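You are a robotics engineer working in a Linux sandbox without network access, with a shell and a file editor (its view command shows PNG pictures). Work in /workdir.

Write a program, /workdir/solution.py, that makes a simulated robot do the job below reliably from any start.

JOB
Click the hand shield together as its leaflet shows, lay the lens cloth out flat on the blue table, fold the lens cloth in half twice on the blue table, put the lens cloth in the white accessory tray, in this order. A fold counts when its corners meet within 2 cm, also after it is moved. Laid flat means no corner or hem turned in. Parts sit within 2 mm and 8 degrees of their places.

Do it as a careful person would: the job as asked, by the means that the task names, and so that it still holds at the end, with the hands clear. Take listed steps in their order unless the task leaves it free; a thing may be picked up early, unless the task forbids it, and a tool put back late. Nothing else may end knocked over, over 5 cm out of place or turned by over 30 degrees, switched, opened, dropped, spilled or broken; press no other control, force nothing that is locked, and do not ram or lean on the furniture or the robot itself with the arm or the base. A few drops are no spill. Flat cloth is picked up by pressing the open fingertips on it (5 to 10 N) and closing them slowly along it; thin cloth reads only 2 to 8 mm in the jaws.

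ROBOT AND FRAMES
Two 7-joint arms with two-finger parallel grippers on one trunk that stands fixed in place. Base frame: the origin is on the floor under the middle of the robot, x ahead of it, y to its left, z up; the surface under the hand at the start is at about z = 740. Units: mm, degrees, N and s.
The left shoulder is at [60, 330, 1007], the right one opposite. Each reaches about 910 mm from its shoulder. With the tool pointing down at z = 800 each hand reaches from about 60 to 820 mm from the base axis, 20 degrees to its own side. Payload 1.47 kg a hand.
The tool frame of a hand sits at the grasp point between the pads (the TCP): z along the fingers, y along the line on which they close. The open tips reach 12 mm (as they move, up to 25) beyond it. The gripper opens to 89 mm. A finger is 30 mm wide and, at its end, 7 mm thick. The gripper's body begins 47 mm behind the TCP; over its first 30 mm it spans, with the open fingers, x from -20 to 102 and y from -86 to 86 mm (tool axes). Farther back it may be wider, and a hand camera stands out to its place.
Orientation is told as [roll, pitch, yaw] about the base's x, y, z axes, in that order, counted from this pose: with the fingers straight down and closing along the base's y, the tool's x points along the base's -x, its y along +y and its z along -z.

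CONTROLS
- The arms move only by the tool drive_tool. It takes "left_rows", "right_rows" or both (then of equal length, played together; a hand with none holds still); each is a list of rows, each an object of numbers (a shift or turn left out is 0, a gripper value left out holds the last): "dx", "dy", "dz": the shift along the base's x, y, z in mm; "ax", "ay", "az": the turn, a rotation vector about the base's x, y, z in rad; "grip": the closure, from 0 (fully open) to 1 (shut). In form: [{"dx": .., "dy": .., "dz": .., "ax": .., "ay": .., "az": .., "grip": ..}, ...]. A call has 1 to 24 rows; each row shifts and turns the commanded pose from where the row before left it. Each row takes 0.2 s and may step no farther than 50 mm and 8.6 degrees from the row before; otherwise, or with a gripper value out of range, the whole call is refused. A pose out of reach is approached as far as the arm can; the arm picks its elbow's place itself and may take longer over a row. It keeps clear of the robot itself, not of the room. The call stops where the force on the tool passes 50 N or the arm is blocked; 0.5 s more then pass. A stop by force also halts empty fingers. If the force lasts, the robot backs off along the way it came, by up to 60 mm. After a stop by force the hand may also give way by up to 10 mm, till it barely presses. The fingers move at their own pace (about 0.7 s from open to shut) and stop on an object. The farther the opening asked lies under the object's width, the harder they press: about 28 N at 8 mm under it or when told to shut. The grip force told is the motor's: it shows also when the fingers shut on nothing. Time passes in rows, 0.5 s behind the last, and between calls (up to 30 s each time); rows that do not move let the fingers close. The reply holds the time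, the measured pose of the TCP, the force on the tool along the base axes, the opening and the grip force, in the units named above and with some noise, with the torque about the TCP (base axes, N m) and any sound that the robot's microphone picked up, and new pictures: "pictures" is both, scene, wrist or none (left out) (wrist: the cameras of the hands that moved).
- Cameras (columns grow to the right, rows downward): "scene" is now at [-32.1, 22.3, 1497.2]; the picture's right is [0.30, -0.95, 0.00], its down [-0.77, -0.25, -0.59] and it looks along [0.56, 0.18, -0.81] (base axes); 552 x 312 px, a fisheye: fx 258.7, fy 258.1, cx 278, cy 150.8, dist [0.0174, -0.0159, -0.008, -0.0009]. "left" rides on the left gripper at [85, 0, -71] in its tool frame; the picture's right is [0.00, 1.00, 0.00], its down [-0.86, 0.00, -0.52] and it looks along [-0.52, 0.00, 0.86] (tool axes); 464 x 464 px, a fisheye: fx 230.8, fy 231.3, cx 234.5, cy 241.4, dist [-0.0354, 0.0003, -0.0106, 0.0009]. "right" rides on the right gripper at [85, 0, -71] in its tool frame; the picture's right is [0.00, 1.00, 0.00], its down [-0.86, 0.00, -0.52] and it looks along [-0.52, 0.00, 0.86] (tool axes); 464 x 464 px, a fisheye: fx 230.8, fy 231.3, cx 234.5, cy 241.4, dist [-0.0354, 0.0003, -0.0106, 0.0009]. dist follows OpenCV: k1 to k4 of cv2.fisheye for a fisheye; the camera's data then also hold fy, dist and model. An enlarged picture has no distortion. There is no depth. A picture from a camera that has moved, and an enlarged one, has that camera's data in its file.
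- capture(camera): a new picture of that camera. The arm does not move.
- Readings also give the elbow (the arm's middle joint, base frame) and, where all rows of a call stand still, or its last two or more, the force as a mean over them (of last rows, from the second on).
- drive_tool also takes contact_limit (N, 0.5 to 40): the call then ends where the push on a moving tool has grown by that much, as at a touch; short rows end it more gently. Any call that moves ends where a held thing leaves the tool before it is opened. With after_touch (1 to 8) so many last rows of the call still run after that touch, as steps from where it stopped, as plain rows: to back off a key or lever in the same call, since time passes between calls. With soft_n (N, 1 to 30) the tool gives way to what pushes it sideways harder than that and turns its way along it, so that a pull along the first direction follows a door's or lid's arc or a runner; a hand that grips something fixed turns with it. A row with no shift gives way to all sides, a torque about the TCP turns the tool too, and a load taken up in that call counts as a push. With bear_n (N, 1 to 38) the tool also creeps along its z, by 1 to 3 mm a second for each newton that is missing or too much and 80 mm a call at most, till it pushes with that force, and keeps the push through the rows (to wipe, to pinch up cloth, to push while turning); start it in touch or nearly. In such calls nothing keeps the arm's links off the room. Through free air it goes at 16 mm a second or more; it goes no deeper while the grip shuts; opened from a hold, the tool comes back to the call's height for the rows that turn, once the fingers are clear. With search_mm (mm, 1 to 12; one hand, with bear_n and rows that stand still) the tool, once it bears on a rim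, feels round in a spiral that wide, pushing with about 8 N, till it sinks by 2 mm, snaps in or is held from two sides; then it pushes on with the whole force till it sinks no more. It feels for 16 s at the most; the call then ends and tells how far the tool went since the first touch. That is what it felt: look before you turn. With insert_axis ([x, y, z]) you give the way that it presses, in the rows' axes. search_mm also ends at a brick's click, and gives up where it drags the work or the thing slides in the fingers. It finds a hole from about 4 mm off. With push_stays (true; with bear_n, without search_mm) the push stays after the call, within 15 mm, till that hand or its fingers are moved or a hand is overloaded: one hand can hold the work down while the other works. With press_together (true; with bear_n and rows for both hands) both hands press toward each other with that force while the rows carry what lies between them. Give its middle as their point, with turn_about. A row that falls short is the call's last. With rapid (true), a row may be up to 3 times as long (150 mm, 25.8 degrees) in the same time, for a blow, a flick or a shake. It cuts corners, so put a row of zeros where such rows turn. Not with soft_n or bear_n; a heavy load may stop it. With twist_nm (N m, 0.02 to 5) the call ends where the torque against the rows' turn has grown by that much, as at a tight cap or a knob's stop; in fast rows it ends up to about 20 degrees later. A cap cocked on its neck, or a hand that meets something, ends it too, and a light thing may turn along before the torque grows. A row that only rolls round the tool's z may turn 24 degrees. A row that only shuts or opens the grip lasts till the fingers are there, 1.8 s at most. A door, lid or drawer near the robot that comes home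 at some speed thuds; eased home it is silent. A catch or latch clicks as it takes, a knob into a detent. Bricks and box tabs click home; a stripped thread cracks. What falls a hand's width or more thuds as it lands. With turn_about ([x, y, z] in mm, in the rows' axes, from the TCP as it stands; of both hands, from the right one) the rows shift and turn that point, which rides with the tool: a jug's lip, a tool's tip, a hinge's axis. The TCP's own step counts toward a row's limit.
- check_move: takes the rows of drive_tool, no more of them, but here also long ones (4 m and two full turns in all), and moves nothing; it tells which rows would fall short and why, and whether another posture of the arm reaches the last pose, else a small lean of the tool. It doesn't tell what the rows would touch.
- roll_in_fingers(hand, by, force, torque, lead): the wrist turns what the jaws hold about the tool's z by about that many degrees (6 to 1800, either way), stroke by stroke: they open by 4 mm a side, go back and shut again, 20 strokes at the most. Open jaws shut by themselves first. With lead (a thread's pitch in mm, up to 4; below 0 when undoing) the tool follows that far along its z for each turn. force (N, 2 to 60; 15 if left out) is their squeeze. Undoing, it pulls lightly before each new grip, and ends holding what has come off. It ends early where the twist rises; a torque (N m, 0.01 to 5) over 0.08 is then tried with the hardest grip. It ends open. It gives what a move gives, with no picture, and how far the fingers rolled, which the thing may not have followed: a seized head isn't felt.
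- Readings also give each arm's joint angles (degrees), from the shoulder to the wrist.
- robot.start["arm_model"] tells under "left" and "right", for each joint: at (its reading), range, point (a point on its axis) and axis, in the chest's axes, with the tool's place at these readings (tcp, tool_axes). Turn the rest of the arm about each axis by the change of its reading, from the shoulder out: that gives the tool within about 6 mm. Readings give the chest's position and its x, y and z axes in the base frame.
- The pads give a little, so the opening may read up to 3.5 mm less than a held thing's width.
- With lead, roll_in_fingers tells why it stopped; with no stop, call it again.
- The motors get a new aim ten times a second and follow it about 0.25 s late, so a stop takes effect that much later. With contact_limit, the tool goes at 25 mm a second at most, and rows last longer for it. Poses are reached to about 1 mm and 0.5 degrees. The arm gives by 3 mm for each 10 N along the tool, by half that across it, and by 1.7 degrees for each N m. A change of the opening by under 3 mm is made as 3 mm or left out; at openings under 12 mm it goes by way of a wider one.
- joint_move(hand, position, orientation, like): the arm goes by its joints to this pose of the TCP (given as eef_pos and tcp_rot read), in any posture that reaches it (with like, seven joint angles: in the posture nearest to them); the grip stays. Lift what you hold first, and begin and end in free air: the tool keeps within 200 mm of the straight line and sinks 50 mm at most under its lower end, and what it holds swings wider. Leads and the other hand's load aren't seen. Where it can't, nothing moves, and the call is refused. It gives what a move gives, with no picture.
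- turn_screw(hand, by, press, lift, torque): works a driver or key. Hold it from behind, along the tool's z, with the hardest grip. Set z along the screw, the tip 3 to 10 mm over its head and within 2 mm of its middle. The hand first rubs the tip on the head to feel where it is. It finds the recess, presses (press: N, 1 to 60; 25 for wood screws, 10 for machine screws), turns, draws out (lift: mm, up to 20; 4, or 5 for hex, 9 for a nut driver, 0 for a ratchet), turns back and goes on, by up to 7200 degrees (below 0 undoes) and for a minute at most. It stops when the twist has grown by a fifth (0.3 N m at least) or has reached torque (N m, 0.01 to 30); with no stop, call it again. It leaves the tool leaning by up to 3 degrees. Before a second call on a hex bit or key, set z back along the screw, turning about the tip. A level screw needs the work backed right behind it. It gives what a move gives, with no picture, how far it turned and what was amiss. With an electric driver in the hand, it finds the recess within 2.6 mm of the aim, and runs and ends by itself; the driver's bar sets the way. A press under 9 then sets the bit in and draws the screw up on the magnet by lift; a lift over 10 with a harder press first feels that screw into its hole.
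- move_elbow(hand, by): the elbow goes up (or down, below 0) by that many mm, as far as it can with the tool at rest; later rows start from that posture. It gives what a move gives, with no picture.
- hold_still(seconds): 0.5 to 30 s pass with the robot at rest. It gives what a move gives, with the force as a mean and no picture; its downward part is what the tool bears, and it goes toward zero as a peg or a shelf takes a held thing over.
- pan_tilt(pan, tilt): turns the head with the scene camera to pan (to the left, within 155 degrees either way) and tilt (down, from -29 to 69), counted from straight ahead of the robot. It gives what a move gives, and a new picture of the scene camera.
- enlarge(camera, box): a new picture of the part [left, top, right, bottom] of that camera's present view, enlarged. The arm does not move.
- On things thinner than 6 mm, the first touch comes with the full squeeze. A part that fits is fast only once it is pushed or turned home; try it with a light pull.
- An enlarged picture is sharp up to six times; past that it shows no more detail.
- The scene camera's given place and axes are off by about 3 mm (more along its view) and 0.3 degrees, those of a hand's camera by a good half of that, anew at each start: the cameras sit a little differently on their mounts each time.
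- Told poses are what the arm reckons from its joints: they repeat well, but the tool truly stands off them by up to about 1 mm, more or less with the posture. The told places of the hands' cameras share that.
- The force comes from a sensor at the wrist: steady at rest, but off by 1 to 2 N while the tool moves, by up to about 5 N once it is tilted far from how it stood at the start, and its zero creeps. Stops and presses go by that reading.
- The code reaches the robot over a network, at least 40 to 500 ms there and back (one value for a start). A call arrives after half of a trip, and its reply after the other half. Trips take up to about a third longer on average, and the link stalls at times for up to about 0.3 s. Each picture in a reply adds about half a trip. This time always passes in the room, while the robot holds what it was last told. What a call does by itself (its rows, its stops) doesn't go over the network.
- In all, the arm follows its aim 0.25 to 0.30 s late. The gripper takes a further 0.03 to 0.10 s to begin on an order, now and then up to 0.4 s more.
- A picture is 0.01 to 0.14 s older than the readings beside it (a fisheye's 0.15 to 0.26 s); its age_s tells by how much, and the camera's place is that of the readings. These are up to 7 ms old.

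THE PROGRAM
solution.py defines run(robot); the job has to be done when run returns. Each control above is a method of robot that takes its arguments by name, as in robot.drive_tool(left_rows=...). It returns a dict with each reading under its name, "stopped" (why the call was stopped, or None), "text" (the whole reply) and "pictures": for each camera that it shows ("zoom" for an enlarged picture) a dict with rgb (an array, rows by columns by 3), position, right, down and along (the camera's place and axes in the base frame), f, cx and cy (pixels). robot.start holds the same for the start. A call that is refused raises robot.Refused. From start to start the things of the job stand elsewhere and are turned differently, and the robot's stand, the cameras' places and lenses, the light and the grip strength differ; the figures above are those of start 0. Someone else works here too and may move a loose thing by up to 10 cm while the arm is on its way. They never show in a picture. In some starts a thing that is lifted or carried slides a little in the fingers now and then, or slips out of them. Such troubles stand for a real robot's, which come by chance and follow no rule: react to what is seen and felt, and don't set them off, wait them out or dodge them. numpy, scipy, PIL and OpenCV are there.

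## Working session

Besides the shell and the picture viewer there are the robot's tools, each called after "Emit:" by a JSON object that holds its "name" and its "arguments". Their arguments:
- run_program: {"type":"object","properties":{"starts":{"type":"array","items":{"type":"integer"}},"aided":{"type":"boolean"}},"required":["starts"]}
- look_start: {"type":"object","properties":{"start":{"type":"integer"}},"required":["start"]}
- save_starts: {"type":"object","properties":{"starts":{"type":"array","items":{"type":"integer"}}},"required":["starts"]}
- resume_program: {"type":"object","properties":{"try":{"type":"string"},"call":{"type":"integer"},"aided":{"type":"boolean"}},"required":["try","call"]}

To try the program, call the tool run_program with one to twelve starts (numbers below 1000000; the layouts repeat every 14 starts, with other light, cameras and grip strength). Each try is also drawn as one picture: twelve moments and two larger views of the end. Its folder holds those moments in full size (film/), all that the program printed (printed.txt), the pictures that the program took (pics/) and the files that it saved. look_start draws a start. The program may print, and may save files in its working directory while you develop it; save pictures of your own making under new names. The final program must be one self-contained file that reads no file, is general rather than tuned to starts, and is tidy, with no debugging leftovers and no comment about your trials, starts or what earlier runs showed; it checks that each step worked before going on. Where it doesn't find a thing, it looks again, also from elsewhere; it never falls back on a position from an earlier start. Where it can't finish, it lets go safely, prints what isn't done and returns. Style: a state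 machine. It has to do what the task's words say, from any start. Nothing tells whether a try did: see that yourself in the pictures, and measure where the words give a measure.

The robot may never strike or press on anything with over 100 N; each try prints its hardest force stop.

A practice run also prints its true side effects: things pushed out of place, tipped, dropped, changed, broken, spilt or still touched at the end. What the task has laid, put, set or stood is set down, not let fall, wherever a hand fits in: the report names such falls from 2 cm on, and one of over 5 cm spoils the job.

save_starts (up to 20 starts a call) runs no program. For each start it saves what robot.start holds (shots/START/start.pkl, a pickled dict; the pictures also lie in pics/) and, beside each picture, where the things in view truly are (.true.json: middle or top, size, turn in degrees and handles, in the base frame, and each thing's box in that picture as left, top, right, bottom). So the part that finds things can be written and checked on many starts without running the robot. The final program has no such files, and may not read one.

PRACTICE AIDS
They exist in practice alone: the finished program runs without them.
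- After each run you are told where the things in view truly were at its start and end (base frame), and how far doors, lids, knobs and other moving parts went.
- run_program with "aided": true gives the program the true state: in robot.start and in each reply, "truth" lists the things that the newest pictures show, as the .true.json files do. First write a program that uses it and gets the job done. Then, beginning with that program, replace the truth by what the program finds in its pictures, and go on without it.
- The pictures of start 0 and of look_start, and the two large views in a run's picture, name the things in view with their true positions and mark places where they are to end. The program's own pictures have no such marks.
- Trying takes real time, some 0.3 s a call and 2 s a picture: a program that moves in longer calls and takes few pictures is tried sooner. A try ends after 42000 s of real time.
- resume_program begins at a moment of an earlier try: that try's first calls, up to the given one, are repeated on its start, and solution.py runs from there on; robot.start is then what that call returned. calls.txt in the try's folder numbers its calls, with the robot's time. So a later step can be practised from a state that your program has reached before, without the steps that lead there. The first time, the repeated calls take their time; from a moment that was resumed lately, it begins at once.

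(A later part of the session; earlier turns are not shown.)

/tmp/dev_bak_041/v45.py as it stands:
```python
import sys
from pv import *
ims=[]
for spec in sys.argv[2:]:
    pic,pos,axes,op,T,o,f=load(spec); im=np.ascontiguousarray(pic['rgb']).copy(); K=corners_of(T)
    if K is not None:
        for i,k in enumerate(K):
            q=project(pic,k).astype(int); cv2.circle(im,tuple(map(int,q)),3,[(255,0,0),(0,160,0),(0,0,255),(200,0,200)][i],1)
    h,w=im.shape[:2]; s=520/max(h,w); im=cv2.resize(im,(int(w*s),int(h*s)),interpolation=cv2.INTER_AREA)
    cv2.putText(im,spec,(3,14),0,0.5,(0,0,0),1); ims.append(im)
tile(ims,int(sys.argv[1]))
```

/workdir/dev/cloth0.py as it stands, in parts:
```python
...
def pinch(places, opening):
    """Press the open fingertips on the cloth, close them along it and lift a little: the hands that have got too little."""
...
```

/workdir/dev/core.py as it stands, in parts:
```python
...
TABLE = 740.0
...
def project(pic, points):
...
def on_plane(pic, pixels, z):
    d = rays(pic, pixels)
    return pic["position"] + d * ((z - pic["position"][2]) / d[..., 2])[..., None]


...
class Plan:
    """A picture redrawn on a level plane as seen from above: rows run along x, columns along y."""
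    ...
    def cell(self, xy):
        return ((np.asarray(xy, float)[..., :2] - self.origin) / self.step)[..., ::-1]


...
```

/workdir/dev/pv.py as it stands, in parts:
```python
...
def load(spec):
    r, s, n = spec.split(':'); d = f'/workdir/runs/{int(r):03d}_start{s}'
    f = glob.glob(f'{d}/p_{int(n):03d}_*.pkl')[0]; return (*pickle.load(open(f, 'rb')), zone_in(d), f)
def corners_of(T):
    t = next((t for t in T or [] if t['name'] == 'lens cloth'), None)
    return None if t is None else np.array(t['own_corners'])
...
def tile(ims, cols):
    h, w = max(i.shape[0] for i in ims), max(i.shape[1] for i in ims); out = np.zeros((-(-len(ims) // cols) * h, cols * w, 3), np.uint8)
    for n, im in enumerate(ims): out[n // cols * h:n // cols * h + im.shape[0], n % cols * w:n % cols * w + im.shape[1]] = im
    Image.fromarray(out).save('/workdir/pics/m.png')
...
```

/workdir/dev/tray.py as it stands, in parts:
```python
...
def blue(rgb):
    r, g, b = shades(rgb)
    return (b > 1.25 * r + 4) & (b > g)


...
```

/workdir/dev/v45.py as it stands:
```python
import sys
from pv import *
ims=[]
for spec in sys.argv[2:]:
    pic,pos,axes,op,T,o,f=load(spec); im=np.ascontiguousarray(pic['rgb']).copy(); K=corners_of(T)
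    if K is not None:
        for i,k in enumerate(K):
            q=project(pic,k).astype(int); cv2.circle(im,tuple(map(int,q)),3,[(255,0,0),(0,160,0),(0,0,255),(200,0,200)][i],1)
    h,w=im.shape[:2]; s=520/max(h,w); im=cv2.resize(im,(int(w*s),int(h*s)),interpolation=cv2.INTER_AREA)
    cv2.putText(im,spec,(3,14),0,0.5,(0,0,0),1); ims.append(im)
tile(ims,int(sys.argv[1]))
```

```bash
cd /workdir/runs; python3 - <<'E'
from PIL import Image; import numpy as np, json, glob
for s in (144,145,146,147,142):
    d=f'041_start{s}/pics/'
    a=np.array(Image.open(d+'001_left.png'))[270:350,95:175,:3].reshape(-1,3); z=np.array(Image.open(d+'002_zoom.png'))[...,:3]
    print(s,z.shape,np.percentile(a,[10,50,90],axis=0).round().tolist(),np.percentile(z.reshape(-1,3),[10,50,90],axis=0).round().tolist())
print(open('041_start146/pics/002_zoom.json').read()[:600]); print(len(glob.glob('041_start146/pics/*.png')))
E
```

```text
144 (464, 464, 3) [[34.0, 34.0, 35.0], [70.0, 58.0, 60.0], [127.0, 113.0, 145.0]] [[71.0, 71.0, 72.0], [137.0, 120.0, 124.0], [235.0, 225.0, 249.0]]
145 (464, 464, 3) [[42.0, 41.0, 43.0], [77.0, 65.0, 66.0], [139.0, 122.0, 152.0]] [[99.0, 98.0, 100.0], [175.0, 159.0, 159.0], [255.0, 254.0, 255.0]]
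146 (464, 464, 3) [[52.0, 47.0, 42.0], [83.0, 64.0, 57.0], [166.0, 131.0, 155.0]] [[92.0, 85.0, 77.0], [151.0, 122.0, 109.0], [255.0, 242.0, 254.0]]
147 (464, 464, 3) [[35.0, 33.0, 33.0], [68.0, 53.0, 53.0], [132.0, 110.0, 131.0]] [[70.0, 67.0, 68.0], [138.0, 109.0, 109.0], [231.0, 212.0, 233.0]]
142 (464, 464, 3) [[6.0, 6.0, 5.0], [16.0, 11.0, 11.0], [39.0, 28.0, 38.0]] [[17.0, 16.0, 15.0], [38.0, 30.0, 29.0], [73.0, 57.0, 73.0]]
{"position": [377.0, 328.2, 1067.8], "right": [0.0029, 1.0, 0.0004], "down": [0.8559, -0.0027, 0.5171], "along": [0.5171, -0.0011, -0.856], "f": 888.2, "cx": 699.8, "cy": -96.5, "age_s": 0.214}
98
```

```bash
cd /workdir/dev; cat > v48.py <<'E'
import sys
from pv import *
def lines(plan):
    c = plan.rgb.astype(np.float32)
    s = 0.45 / plan.step
    xx, yy, xy = (ndimage.gaussian_filter(c, (s, s, 0), order=o) for o in ((2, 0, 0), (0, 2, 0), (1, 1, 0)))
    return (np.abs(xx + yy) / 2 + np.hypot((xx - yy) / 2, xy)).sum(2)
ims=[]
for spec in sys.argv[2:]:
    pic,pos,axes,op,T,o,f=load(spec); K=corners_of(T)
    c=on_plane(pic, np.array(pic['rgb'].shape[1::-1]) / 2, TABLE)[:2]
    P=Plan(pic,c,38,TABLE+3,0.25); E=lines(P); M=ndimage.binary_erosion(~blue(P.rgb)&P.seen,iterations=6)
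    n=np.median(E[M]); print(spec,n,np.percentile(E[M],[80,90,95]))
    im=np.dstack([np.clip(255-E/n*255/8,0,255).astype(np.uint8)]*3); im[E>3*n,0]=255
    for i, k in enumerate(K):
        q = P.cell(on_plane(pic, project(pic, k), TABLE + 3)).astype(int); cv2.circle(im, tuple(map(int, q)), 3, [(255, 200, 0), (0, 200, 0), (0, 0, 255), (200, 0, 200)][i], -1)
    cv2.putText(im,spec,(3,14),0,0.45,(0,0,255),1); ims.append(im)
tile(ims,int(sys.argv[1]))
E
python3 v48.py 5 41:144:59 41:146:83 41:146:86 41:147:52 40:125:20 40:125:21 40:125:45 40:125:46 40:126:26 40:126:27 40:127:15 40:127:16 40:129:21 40:129:22 40:129:45 40:130:21 40:132:21 40:132:22 40:133:29 40:134:30
```

```text
41:144:59 0.4064968 [0.6 1.2 4.2]
41:146:83 0.46615928 [0.8 1.4 3.4]
41:146:86 0.5942106 [ 1.7  6.7 11.3]
41:147:52 0.8588949 [2.  4.7 8. ]
40:125:20 0.47053015 [ 1.   7.5 17.8]
40:125:21 0.47177395 [0.7 0.9 1.2]
40:125:45 0.56951046 [ 4.3 11.1 17. ]
40:125:46 0.46616274 [0.7 0.9 1.3]
40:126:26 0.58048725 [0.9 1.1 1.7]
40:126:27 0.5706236 [0.9 1.1 1.4]
40:127:15 0.71500635 [ 2.5  9.  15.3]
40:127:16 0.6741472 [1.1 2.  7.3]
40:129:21 0.74106336 [ 2.1  9.3 14. ]
40:129:22 0.45778084 [0.7 0.9 1.4]
40:129:45 0.771798 [ 1.8  7.2 11.3]
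40:130:21 0.467545 [ 1.1  6.9 17.7]
40:132:21 0.5283241 [ 2.2  9.4 19.5]
40:132:22 0.44824013 [0.6 0.8 1. ]
40:133:29 0.51876915 [ 1.7  6.7 15.6]
40:134:30 0.6803477 [ 1.9  8.3 18.2]
```

View /workdir/pics/m.png

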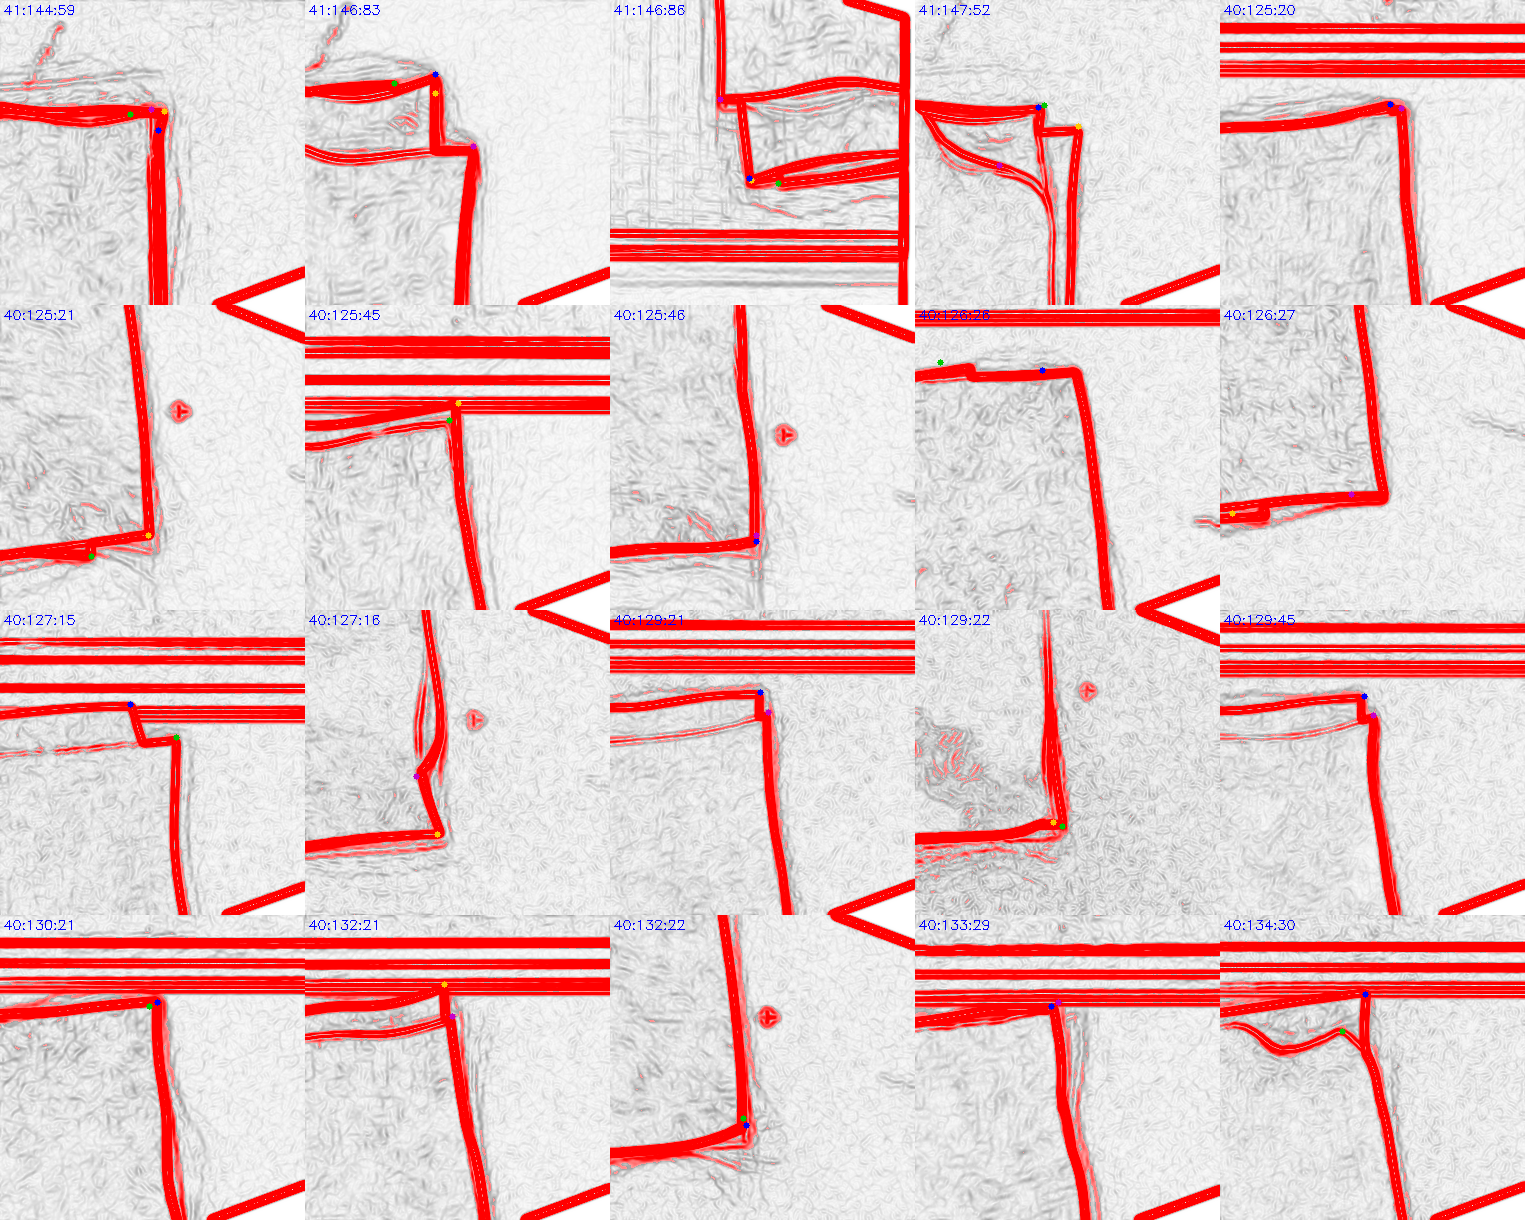

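```bash
cd /workdir/runs; for s in 144 145 146 147; do grep -B3 -E "K (strip|packet)" 041_start$s/log.txt | grep -E "shape|K " | cut -c1-170; done; grep -hE "shape|fold2|fold1" 040_*/log.txt | grep -A1 -B1 -E "fold[12]" | grep -v "area 0.9" | cut -c1-150 | head -50; cd ../dev; python3 pv.py 3 130 0.5 41:144:58@120,100 41:146:82@120,100 41:147:51@120,100 41:144:56@140,110 41:146:80@140,110 41:147:49@140,110;  ls ../runs/041_start144/p_05[3-9]*  ../runs/041_start146/p_0[78][0-9]* | sed 's/.*start//' | tr '\n' ' '
```

```text
  shape t513 area 0.50 rect [[11,30],[-8,177],[288,215],[307,68]] size [298. 148.   7.] misfit [9. 2. 9.]
  K strip [[-4, 172, 2], [290, 212, 5], [-5, 174, 1], [289, 207, 1]] all 297 {'ok': True}
  shape t560 area 0.26 rect [[46,22],[44,175],[195,176],[196,23]] size [150. 153.   0.] misfit [13.  4.  2.]
  K packet [[49, 172, 3], [55, 173, 1], [50, 175, 2], [51, 166, 1]] all 9 {'ok': True}
  shape t454 area 0.50 rect [[6,32],[-11,179],[286,214],[304,67]] size [300. 148.   7.] misfit [3. 3. 6.]
  K strip [[-2, 174, 9], [288, 210, 8], [-11, 173, 1], [283, 207, 2]] all 301 {'ok': True}
  shape t499 area 0.34
  K packet [[65, 180, 7], [66, 186, 1], [-15, 26, 0], [-1, 3, 1]] all 195 {'ok': False}
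  shape t904 area 0.49 rect [[14,28],[-6,175],[287,214],[307,67]] size [295. 148.   8.] misfit [13.  2.  3.]
  K strip [[0, 172, 1], [286, 209, 2], [-5, 169, 1], [289, 210, 1]] all 297 {'ok': True}
  shape t947 area 0.32 rect [[24,7],[23,175],[197,175],[197,8]] size [174. 167.   0.] misfit [31. 21. 30.]
  K packet [[60, 179, 4], [58, 169, 9], [-4, 76, 5], [37, 149, 12]] all 121 {'ok': False}
  shape t431 area 0.49 rect [[11,30],[-10,175],[283,218],[304,74]] size [296. 146.   8.] misfit [5. 2. 8.]
  K strip [[-4, 174, 2], [285, 215, 1], [-11, 168, 2], [281, 212, 1]] all 300 {'ok': True}
  shape t476 area 0.32 rect [[26,-3],[32,179],[195,174],[188,-9]] size [163. 183.  -2.] misfit [29. 23. 38.]
  K packet [[50, 170, 3], [58, 179, 5], [15, 120, 1], [-5, 2, 15]] all 188 {'ok': False}
  shape t744 area 0.49 rect [[4,27],[-17,172],[282,213],[302,68]] size [302. 146.   8.] misfit [7. 5. 7.]
  K strip [[-8, 170, 1], [283, 212, 5], [-18, 160, 0], [274, 209, 1]] all 305 {'ok': True}
  shape t785 area 0.26 rect [[46,28],[46,179],[199,179],[199,28]] size [153. 151.  -0.] misfit [8. 3. 6.]
  K packet [[62, 181, 2], [49, 171, 1], [44, 171, 1], [46, 161, 2]] all 26 {'ok': True}
  shape t548 area 0.49 rect [[17,30],[-1,176],[293,213],[311,67]] size [296. 147.   7.] misfit [3. 3. 4.]
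  K strip [[8, 174, 18], [295, 209, 5], [3, 167, 1], [293, 196, 1]] all 295 {'ok': True}
  shape t600 area 0.26 rect [[47,26],[51,179],[202,175],[198,21]] size [151. 154.  -2.] misfit [10.  2.  2.]
  K packet [[60, 169, 24], [61, 178, 1], [55, 169, 4], [55, 170, 3]] all 25 {'ok': True}
  shape t286 area 0.49 rect [[18,29],[-2,174],[292,214],[312,69]] size [296. 147.   8.] misfit [4. 4. 4.]
  fold1 top-low near [1. 3. 0.] far [-3. 17.  7.] halved True
  shape t318 area 0.48 rect [[16,38],[0,181],[293,214],[309,71]] size [295. 144.   6.] misfit [5. 2. 6.]
--
  shape t625 area 0.50 rect [[10,31],[-9,177],[286,216],[305,69]] size [298. 148.   7.] misfit [4. 3. 8.]
  fold1 top-low near [2. 0. 6.] far [3. 2. 5.] halved True
  shape t677 area 0.48 rect [[5,26],[-17,174],[263,216],[285,69]] size [283. 149.   9.] misfit [2. 2. 4.]
--
  shape t793 area 0.35 rect [[34,-25],[24,171],[196,180],[206,-16]] size [172. 197.   3.] misfit [41. 21. 12.]
  fold2 [[60.0, 144.0, 4.0], [62.0, 181.0, 1.0], [16.0, 28.0, 1.0], [15.0, 115.0, 1.0]]
  shape t34 area 0.23 rect [[123,77],[101,257],[218,272],[240,91]] size [118. 182.   7.] misfit [42. 42. 39.]
--
  shape t263 area 0.53 rect [[19,32],[-1,189],[294,227],[314,70]] size [297. 158.   7.] misfit [6. 2. 6.]
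  fold1 top-low near [ 2. 26.  0.] far [-5. 30.  0.] halved True
  shape t313 area 0.51 rect [[14,18],[-11,177],[271,221],[296,63]] size [285. 160.   9.] misfit [10. 11. 15.]
--
  shape t393 area 0.33 rect [[37,-8],[39,176],[207,174],[205,-10]] size [168. 184.  -1.] misfit [28. 21. 25.]
  fold2 [[47.0, 167.0, 1.0], [66.0, 174.0, 1.0], [23.0, 97.0, 1.0], [2.0, 58.0, 1.0]]
  shape t395 area 0.33 rect [[37,-8],[39,176],[206,174],[204,-10]] size [167. 184.  -1.] misfit [27. 21. 25.]
--
  shape t185 area 0.51 rect [[4,27],[-17,173],[286,215],[307,69]] size [306. 147.   8.] misfit [7. 3. 8.]
  fold1 top-low near [ 8. 12.  1.] far [13.  4. -3.] halved True
  shape t233 area 0.49 rect [[0,21],[-22,168],[274,212],[296,66]] size [299. 148.   9.] misfit [9. 3. 3.]
--
  shape t324 area 0.32 rect [[25,2],[14,168],[187,179],[197,13]] size [173. 167.   4.] misfit [35. 16. 19.]
  fold2 [[51.0, 181.0, 1.0], [50.0, 157.0, 1.0], [-1.0, 118.0, 4.0], [18.0, 94.0, 1.0]]
  shape t327 area 0.32 rect [[23,3],[15,170],[188,178],[196,11]] size [173. 167.   3.] misfit [35. 18. 19.]
--
  shape t230 area 0.50 rect [[13,30],[-5,177],[293,213],[311,66]] size [300. 148.   7.] misfit [5. 2. 4.]
  fold1 top-low near [5. 2. 0.] far [1. 0. 6.] halved True
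  shape t283 area 0.48 rect [[5,22],[-16,173],[264,212],[285,61]] size [283. 153.   8.] misfit [17.  4.  2.]
--
  shape t490 area 0.50 rect [[13,29],[-5,176],[291,213],[309,66]] size [298. 149.   7.] misfit [5. 2. 4.]
  fold1 top-low near [ 5.  2. -1.] far [1. 3. 6.] halved True
  shape t542 area 0.50 rect [[5,15],[-17,164],[274,208],[297,60]] size [295. 150.   9.] misfit [10.  3.  6.]
--
  shape t637 area 0.36 rect [[13,-9],[63,190],[207,153],[156,-46]] size [148. 205. -14.] misfit [39. 28. 49.]
  fold2 [[60.0, 185.0, 2.0], [60.0, 170.0, 1.0], [-37.0, 19.0, -7.0], [103.0, 42.0, 1.0]]
  shape t42 area 0.18 rect [[116,51],[108,239],[192,243],[201,54]] size [ 84. 188.   3.] misfit [18. 13. 21.]
--
  shape t269 area 0.49 rect [[11,34],[-5,180],[289,212],[305,66]] size [296. 148.   6.] misfit [1. 2. 7.]
  fold1 top-low near [-1.  2.  0.] far [-4.  6.  0.] halved True
  shape t325 area 0.45 rect [[4,26],[-12,172],[260,202],[276,55]] size [273. 147.   6.] misfit [7. 5. 7.]
--
  shape t421 area 0.25 rect [[48,20],[46,172],[196,174],[198,22]] size [150. 153.   1.] misfit [10.  3.  3.]
  fold2 [[52.0, 172.0, 6.0], [67.0, 165.0, 1.0], [51.0, 169.0, 6.0], [44.0, 159.0, 1.0]]
  shape t425 area 0.25 rect [[48,20],[46,173],[196,174],[198,22]] size [150. 153.   1.] misfit [10.  3.  3.]
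--
  shape t269 area 0.50 rect [[13,30],[-7,176],[289,217],[309,70]] size [299. 148.   8.] misfit [3. 2. 6.]
  fold1 top-low near [6. 4. 6.] far [4. 3. 6.] halved True
144/p_053_survey.pkl 144/p_054_survey.pkl 144/p_055_fold_again.pkl 144/p_056_hang.pkl 144/p_057_find.pkl 144/p_058_survey.pkl 144/p_059_corner_shot.pkl 146/p_070_take_corners.pkl 146/p_071_take_corners.pkl 146/p_072_survey.pkl 146/p_073_survey.pkl 146/p_074_take_corners.pkl 146/p_075_take_corners.pkl 146/p_076_survey.pkl 146/p_077_survey.pkl 146/p_078_survey.pkl 146/p_079_fold_again.pkl 146/p_080_hang.pkl 146/p_081_find.pkl 146/p_082_survey.pkl 146/p_083_corner_shot.pkl 146/p_084_corner_shot.pkl 146/p_085_find.pkl 146/p_086_corner_shot.pkl 146/p_087_find.pkl 146/p_088_find.pkl 
```

View /workdir/pics/m.png

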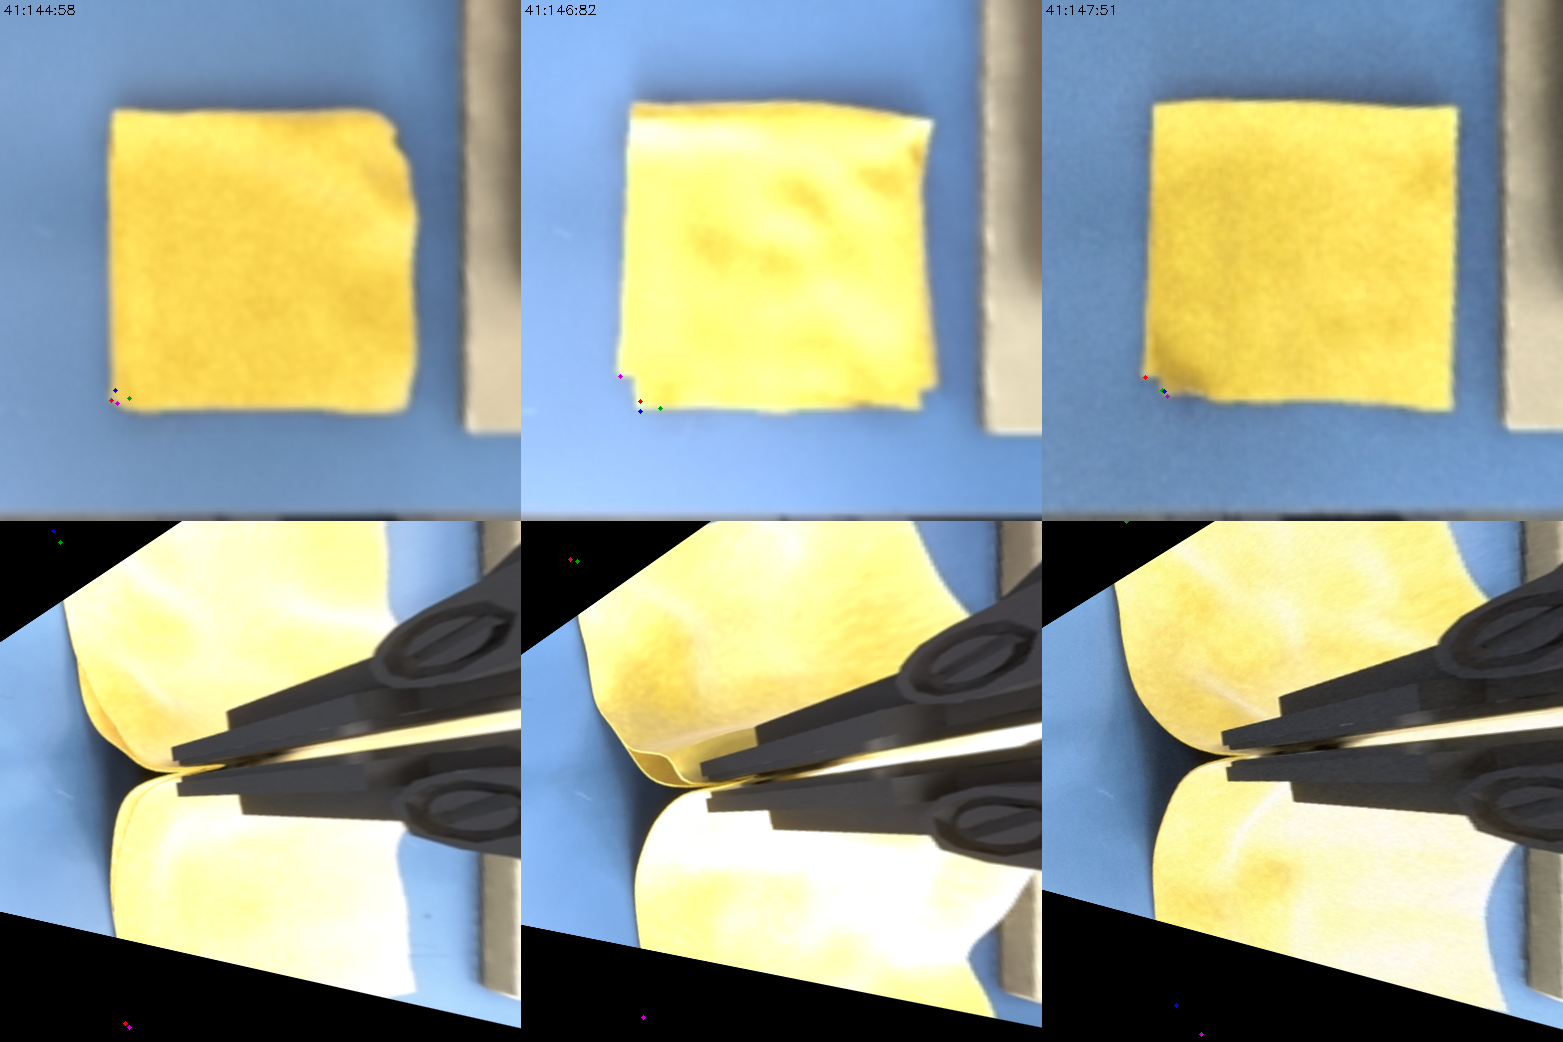

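```bash
cd /workdir/runs; python3 - <<'E'
import json,glob,re,numpy as np
def report(tag,K,tipL,tipR,res):
    K=np.array(K,float)[:,:2]; fwd=(K[1]-K[0]+K[3]-K[2]); fwd/=np.linalg.norm(fwd); line=np.array([-fwd[1],fwd[0]])
    T,L=(K[0]+K[1])/2,(K[2]+K[3])/2
    print(tag,'tip-T u%.1f v%.1f'%((tipL-T)@fwd,(tipL-T)@line),'tip-L u%.1f v%.1f'%((tipL-L)@fwd,(tipL-L)@line),'R-mid u%.1f'%((tipR-(T+L)/2)@fwd),'lenT %.0f lenL %.0f'%((K[1]-K[0])@fwd,(K[3]-K[2])@fwd),res)
for s in (144,145,146,147):
    L=open(f'041_start{s}/log.txt').read().split('\n')
    for n,l in enumerate(L):
        if l.startswith('  K strip'):
            K=json.loads(re.search(r'\[\[.*\]\]',l)[0]); p=next(x for x in L[n:] if x.startswith('  pinch')); h=next(x for x in L[n:] if 'K hung' in x); sh=next(x for x in L[n:] if x.startswith('  shut'))
            r,lft=[np.array(list(map(float,m.split()))) for m in re.findall(r'\[([-\d ]+)\]',p)]
            report(str(s),K,lft,r,(re.search(r'all \d+',h)[0],sh))
E
cd /workdir; python3 - <<'E'
import json,glob,numpy as np
R=[json.loads(l) for f in sorted(glob.glob('runs/039_*/pinch.jsonl')) for l in open(f)]
for ex in (6,20):
  o=[]
  for p in R:
    if p['extra']!=ex: continue
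    w=np.radians(p['way']); fwd=np.array([np.sin(w),-np.cos(w)]); i,j=(0,3) if p['hand']=='right' else (1,2)
    K=np.array(p['K'])[:,:2]; K4=np.array(p['K4'])[:,:2]; o.append((p['opening'],round(float((K[j]-K[i]-K4[j]+K4[i])@fwd))))
  print(ex,sorted(o))
E
grep -n -A12 "K strip" runs/041_start145/log.txt | cut -c1-330 | head -40
```

```text
144 tip-T u-4.0 v-15.6 tip-L u-2.8 v-14.3 R-mid u-1.2 lenT 297 lenL 296 ('all 21', '  shut 6.0s r=3.6/8 l=3.6/28')
145 tip-T u-6.6 v-13.3 tip-L u0.6 v-12.2 R-mid u-1.5 lenT 292 lenL 296 ('all 194', '  shut 6.0s r=3.6/9 l=6.3/11')
145 tip-T u-2.1 v-15.4 tip-L u-0.9 v-14.5 R-mid u-1.5 lenT 288 lenL 297 ('all 127', '  shut 6.0s r=3.9/8 l=2.4/4')
146 tip-T u-5.2 v-17.9 tip-L u0.9 v-14.3 R-mid u-0.7 lenT 292 lenL 295 ('all 173', '  shut 5.7s r=2.1/28 l=3.5/3')
146 tip-T u-6.7 v-20.2 tip-L u3.7 v-15.3 R-mid u0.0 lenT 294 lenL 296 ('all 24', '  shut 5.8s r=3.8/5 l=3.8/10')
147 tip-T u-4.6 v-19.1 tip-L u-0.1 v-9.6 R-mid u-1.4 lenT 289 lenL 291 ('all 35', '  shut 6.1s r=3.5/5 l=3.5/28')
6 [(30, 13), (30, 22), (30, 22), (30, 24), (30, 37), (35, 0), (35, 10), (40, 0), (40, 10), (40, 11), (40, 12), (40, 16), (45, 2), (45, 15), (45, 25), (50, 5), (50, 8), (50, 20), (50, 41), (58, -3), (58, 17), (58, 20), (58, 23), (68, 4), (68, 17), (68, 19), (68, 24), (68, 33), (68, 33), (68, 53)]
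20 [(30, 2), (30, 7), (30, 8), (30, 25), (35, 2), (35, 2), (35, 6), (35, 9), (40, -6), (40, 0), (40, 11), (40, 20), (45, -16), (45, 2), (45, 3), (45, 19), (50, -2), (50, 5), (58, 0), (58, 19), (58, 21), (58, 29), (58, 32), (58, 36), (68, 9), (68, 21), (68, 24), (68, 41), (68, 46), (68, 55)]
414:  K strip [[-2, 174, 9], [288, 210, 8], [-11, 173, 1], [283, 207, 2]] all 301 {'ok': True}
415-== FOLD_AGAIN t455
416-t459.1 l [502.6,380.9,796.1] [-0.1,3.2,-82.3] F[-0.2,-0.1,0.5] T[0.02,-0.07,-0.02] w40.5/0.1 J[-6,12,1,133,-6,34,97] r [523.7,226.9,878.1] [0.1,47.0,-82.8] F[0.2,-0.8,-0.6] T[0.16,0.02,0.02] w39.9/0.1 J[42,41,0,84,62,41,-98]  
417-t460.0 l [502.6,380.9,796.5] [-0.1,3.2,-82.3] F[-0.3,0.1,0.4] T[-0.01,-0.07,-0.01] w40.5/0.0 J[-6,12,1,133,-6,34,97]  
418-  pic 051_fold_again cloth [[-11,173,1],[283,207,2],[288,210,8],[-2,174,9]] top 13 open 0.51 pairs 295 292 | 8 12 all 301
419-  hem moved -0.8
420-t462.5 l [506.7,353.3,770.8] [-0.2,-11.8,-82.3] F[-0.7,1.1,0.3] T[-0.15,-0.13,0.01] w40.5/0.1 J[-14,16,7,133,18,31,75] r [523.0,227.1,771.4] [0.1,47.0,-82.8] F[0.3,-0.8,-0.2] T[0.12,0.02,0.02] w39.9/0.0 J[40,53,3,81,69,36,-110]  
421-t463.9 l [507.6,353.5,767.8] [-0.1,-11.6,-82.3] F[-2.7,0.8,9.7] T[-0.05,0.01,0.04] w40.8/1.6 J[-14,17,7,133,18,31,75] r [524.4,228.5,767.7] [0.7,47.3,-82.4] F[-1.2,-1.4,6.9] T[0.09,-0.08,-0.04] w40.5/0.4 J[40,53,4,80,69,36,-110]  
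422-t469.9 l [508.8,353.2,768.6] [0.2,-11.6,-82.5] F[-2.9,-0.6,11.4] T[-0.13,-0.01,0.03] w6.3/11.2 J[-14,17,7,133,18,31,74] r [523.9,230.0,768.2] [0.3,47.3,-82.3] F[-0.1,-0.2,6.3] T[0.23,0.01,0.0] w3.6/9.2 J[40,54,4,80,69,36,-110]  
423-  shut 6.0s r=3.6/9 l=6.3/11
424-t471.7 l [506.4,352.9,774.8] [0.1,-11.7,-82.0] F[-0.5,-0.1,0.2] T[-0.15,-0.13,0.0] w2.1/28.5 J[-14,15,7,133,18,31,75] r [522.8,228.3,773.3] [-0.1,46.9,-82.7] F[0.1,0.4,-0.6] T[0.14,0.02,0.01] w2.1/4.5 J[40,53,3,80,68,37,-109]  
425-  pinch 40 r[152  74]=2.1/4 l[138 178]=2.1/28
426-t472.8 l [506.1,353.2,800.2] [0.2,-11.7,-82.0] F[-0.5,-0.4,0.2] T[-0.19,-0.14,-0.01] w2.1/27.8 J[-13,12,7,133,17,35,76] r [523.0,227.5,798.7] [-0.1,46.9,-82.6] F[0.2,0.6,-0.6] T[0.16,0.02,0.02] w2.1/4.9 J[40,49,3,82,66,38,-106]  
--
754:  K strip [[0, 172, 1], [286, 209, 2], [-5, 169, 1], [289, 210, 1]] all 297 {'ok': True}
755-== FOLD_AGAIN t905
756-t908.8 l [507.3,378.8,795.9] [0.0,3.0,-82.7] F[-0.6,0.8,0.1] T[-0.11,-0.12,-0.02] w39.9/0.2 J[-2,12,-3,132,-3,34,95] r [528.6,224.2,877.5] [-0.2,47.1,-82.8] F[0.1,-0.6,-0.5] T[0.13,0.01,0.03] w39.9/0.0 J[51,43,-14,82,71,48,-101]  
757-t909.7 l [507.0,378.4,796.6] [0.1,3.0,-82.7] F[-0.8,0.7,0.2] T[-0.09,-0.15,-0.01] w39.9/0.1 J[-2,12,-3,132,-3,34,95] r [528.7,224.2,877.7] [-0.2,47.1,-82.8] F[0.1,-0.8,-0.5] T[0.14,0.01,0.03] w39.9/0.1 J[51,43,-14,82,71,48,-101]  
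758-  pic 091_fold_again cloth [[0,172,1],[-5,169,1],[289,210,1],[286,209,2]] top 15 open 0.49 pairs 5 3 | 296 288 all 296
759-  hem moved -1.4
760-t911.6 l [511.2,350.7,771.4] [0.0,-12.4,-82.7] F[-1.1,1.5,-0.2] T[-0.2,-0.21,0.02] w39.9/0.0 J[-10,17,4,132,21,32,72] r [528.5,225.1,771.2] [-0.2,47.1,-82.8] F[0.2,-0.6,-0.6] T[0.14,0.02,0.04] w39.9/0.1 J[49,54,-11,79,79,44,-111]  
761-t912.9 l [511.7,351.0,767.9] [-0.2,-12.2,-82.6] F[-2.6,0.0,9.4] T[-0.16,0.06,0.07] w40.5/2.0 J[-10,17,4,131,21,32,72] r [529.2,226.2,768.0] [0.2,47.5,-82.5] F[-0.7,-2.0,7.5] T[0.15,0.02,0.04] w39.9/0.6 J[49,54,-10,79,80,44,-112]  
762-t918.9 l [512.8,351.6,768.2] [0.5,-12.1,-82.7] F[-2.4,0.1,10.8] T[-0.12,-0.18,0.04] w2.4/3.5 J[-10,17,4,132,21,31,72] r [528.9,227.5,768.1] [0.0,47.7,-82.5] F[-0.3,0.2,7.9] T[0.22,0.02,0.01] w3.9/7.8 J[49,55,-10,78,80,44,-112]  
763-  shut 6.0s r=3.9/8 l=2.4/4
764-t920.1 l [509.7,351.0,774.5] [0.1,-12.1,-82.6] F[-1.0,1.3,-0.3] T[-0.2,-0.19,0.02] w2.4/2.8 J[-10,16,3,132,21,32,73] r [527.8,225.3,772.5] [-0.5,47.1,-83.0] F[0.3,-0.7,-0.3] T[0.14,0.01,0.05] w2.7/3.6 J[49,54,-10,79,79,44,-111]  
765-  pinch 40 r[157  71]=2.7/4 l[143 175]=2.4/3
766-t921.3 l [510.2,351.1,799.5] [0.2,-12.1,-82.6] F[-1.6,1.2,-0.4] T[-0.19,-0.28,0.04] w2.4/3.2 J[-9,12,3,132,19,36,74] r [527.8,225.1,797.3] [-0.5,47.1,-83.0] F[0.0,-0.2,-0.8] T[0.14,-0.01,0.03] w2.7/3.9 J[49,51,-11,80,77,45,-109]  
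```

```bash
cd /workdir/dev; ls ../runs/041_start14[56]/p_*hang* ../runs/040_*/p_*trials* | sed 's/.*runs.//; s/_start/:/; s/.p_/:/; s/_.*//' | tr '\n' ' '; python3 v45.py 3 41:145:52 41:145:92 41:146:51 41:144:56 41:146:80 41:147:49
```

```text
040:125:048 040:125:051 040:125:052 040:125:055 040:125:056 040:126:029 040:126:030 040:126:033 040:126:034 040:126:037 040:126:038 040:127:018 040:127:021 040:127:022 040:127:025 040:129:025 040:129:048 040:129:049 040:129:052 040:129:053 040:129:057 040:130:024 040:130:025 040:130:028 040:130:031 040:130:032 040:132:024 040:132:027 040:132:028 040:132:031 040:132:032 040:133:032 040:133:033 040:133:036 040:133:037 040:133:041 040:134:033 040:134:034 040:134:038 040:134:041 040:134:042 041:145:052 041:145:092 041:146:051 041:146:080 
```

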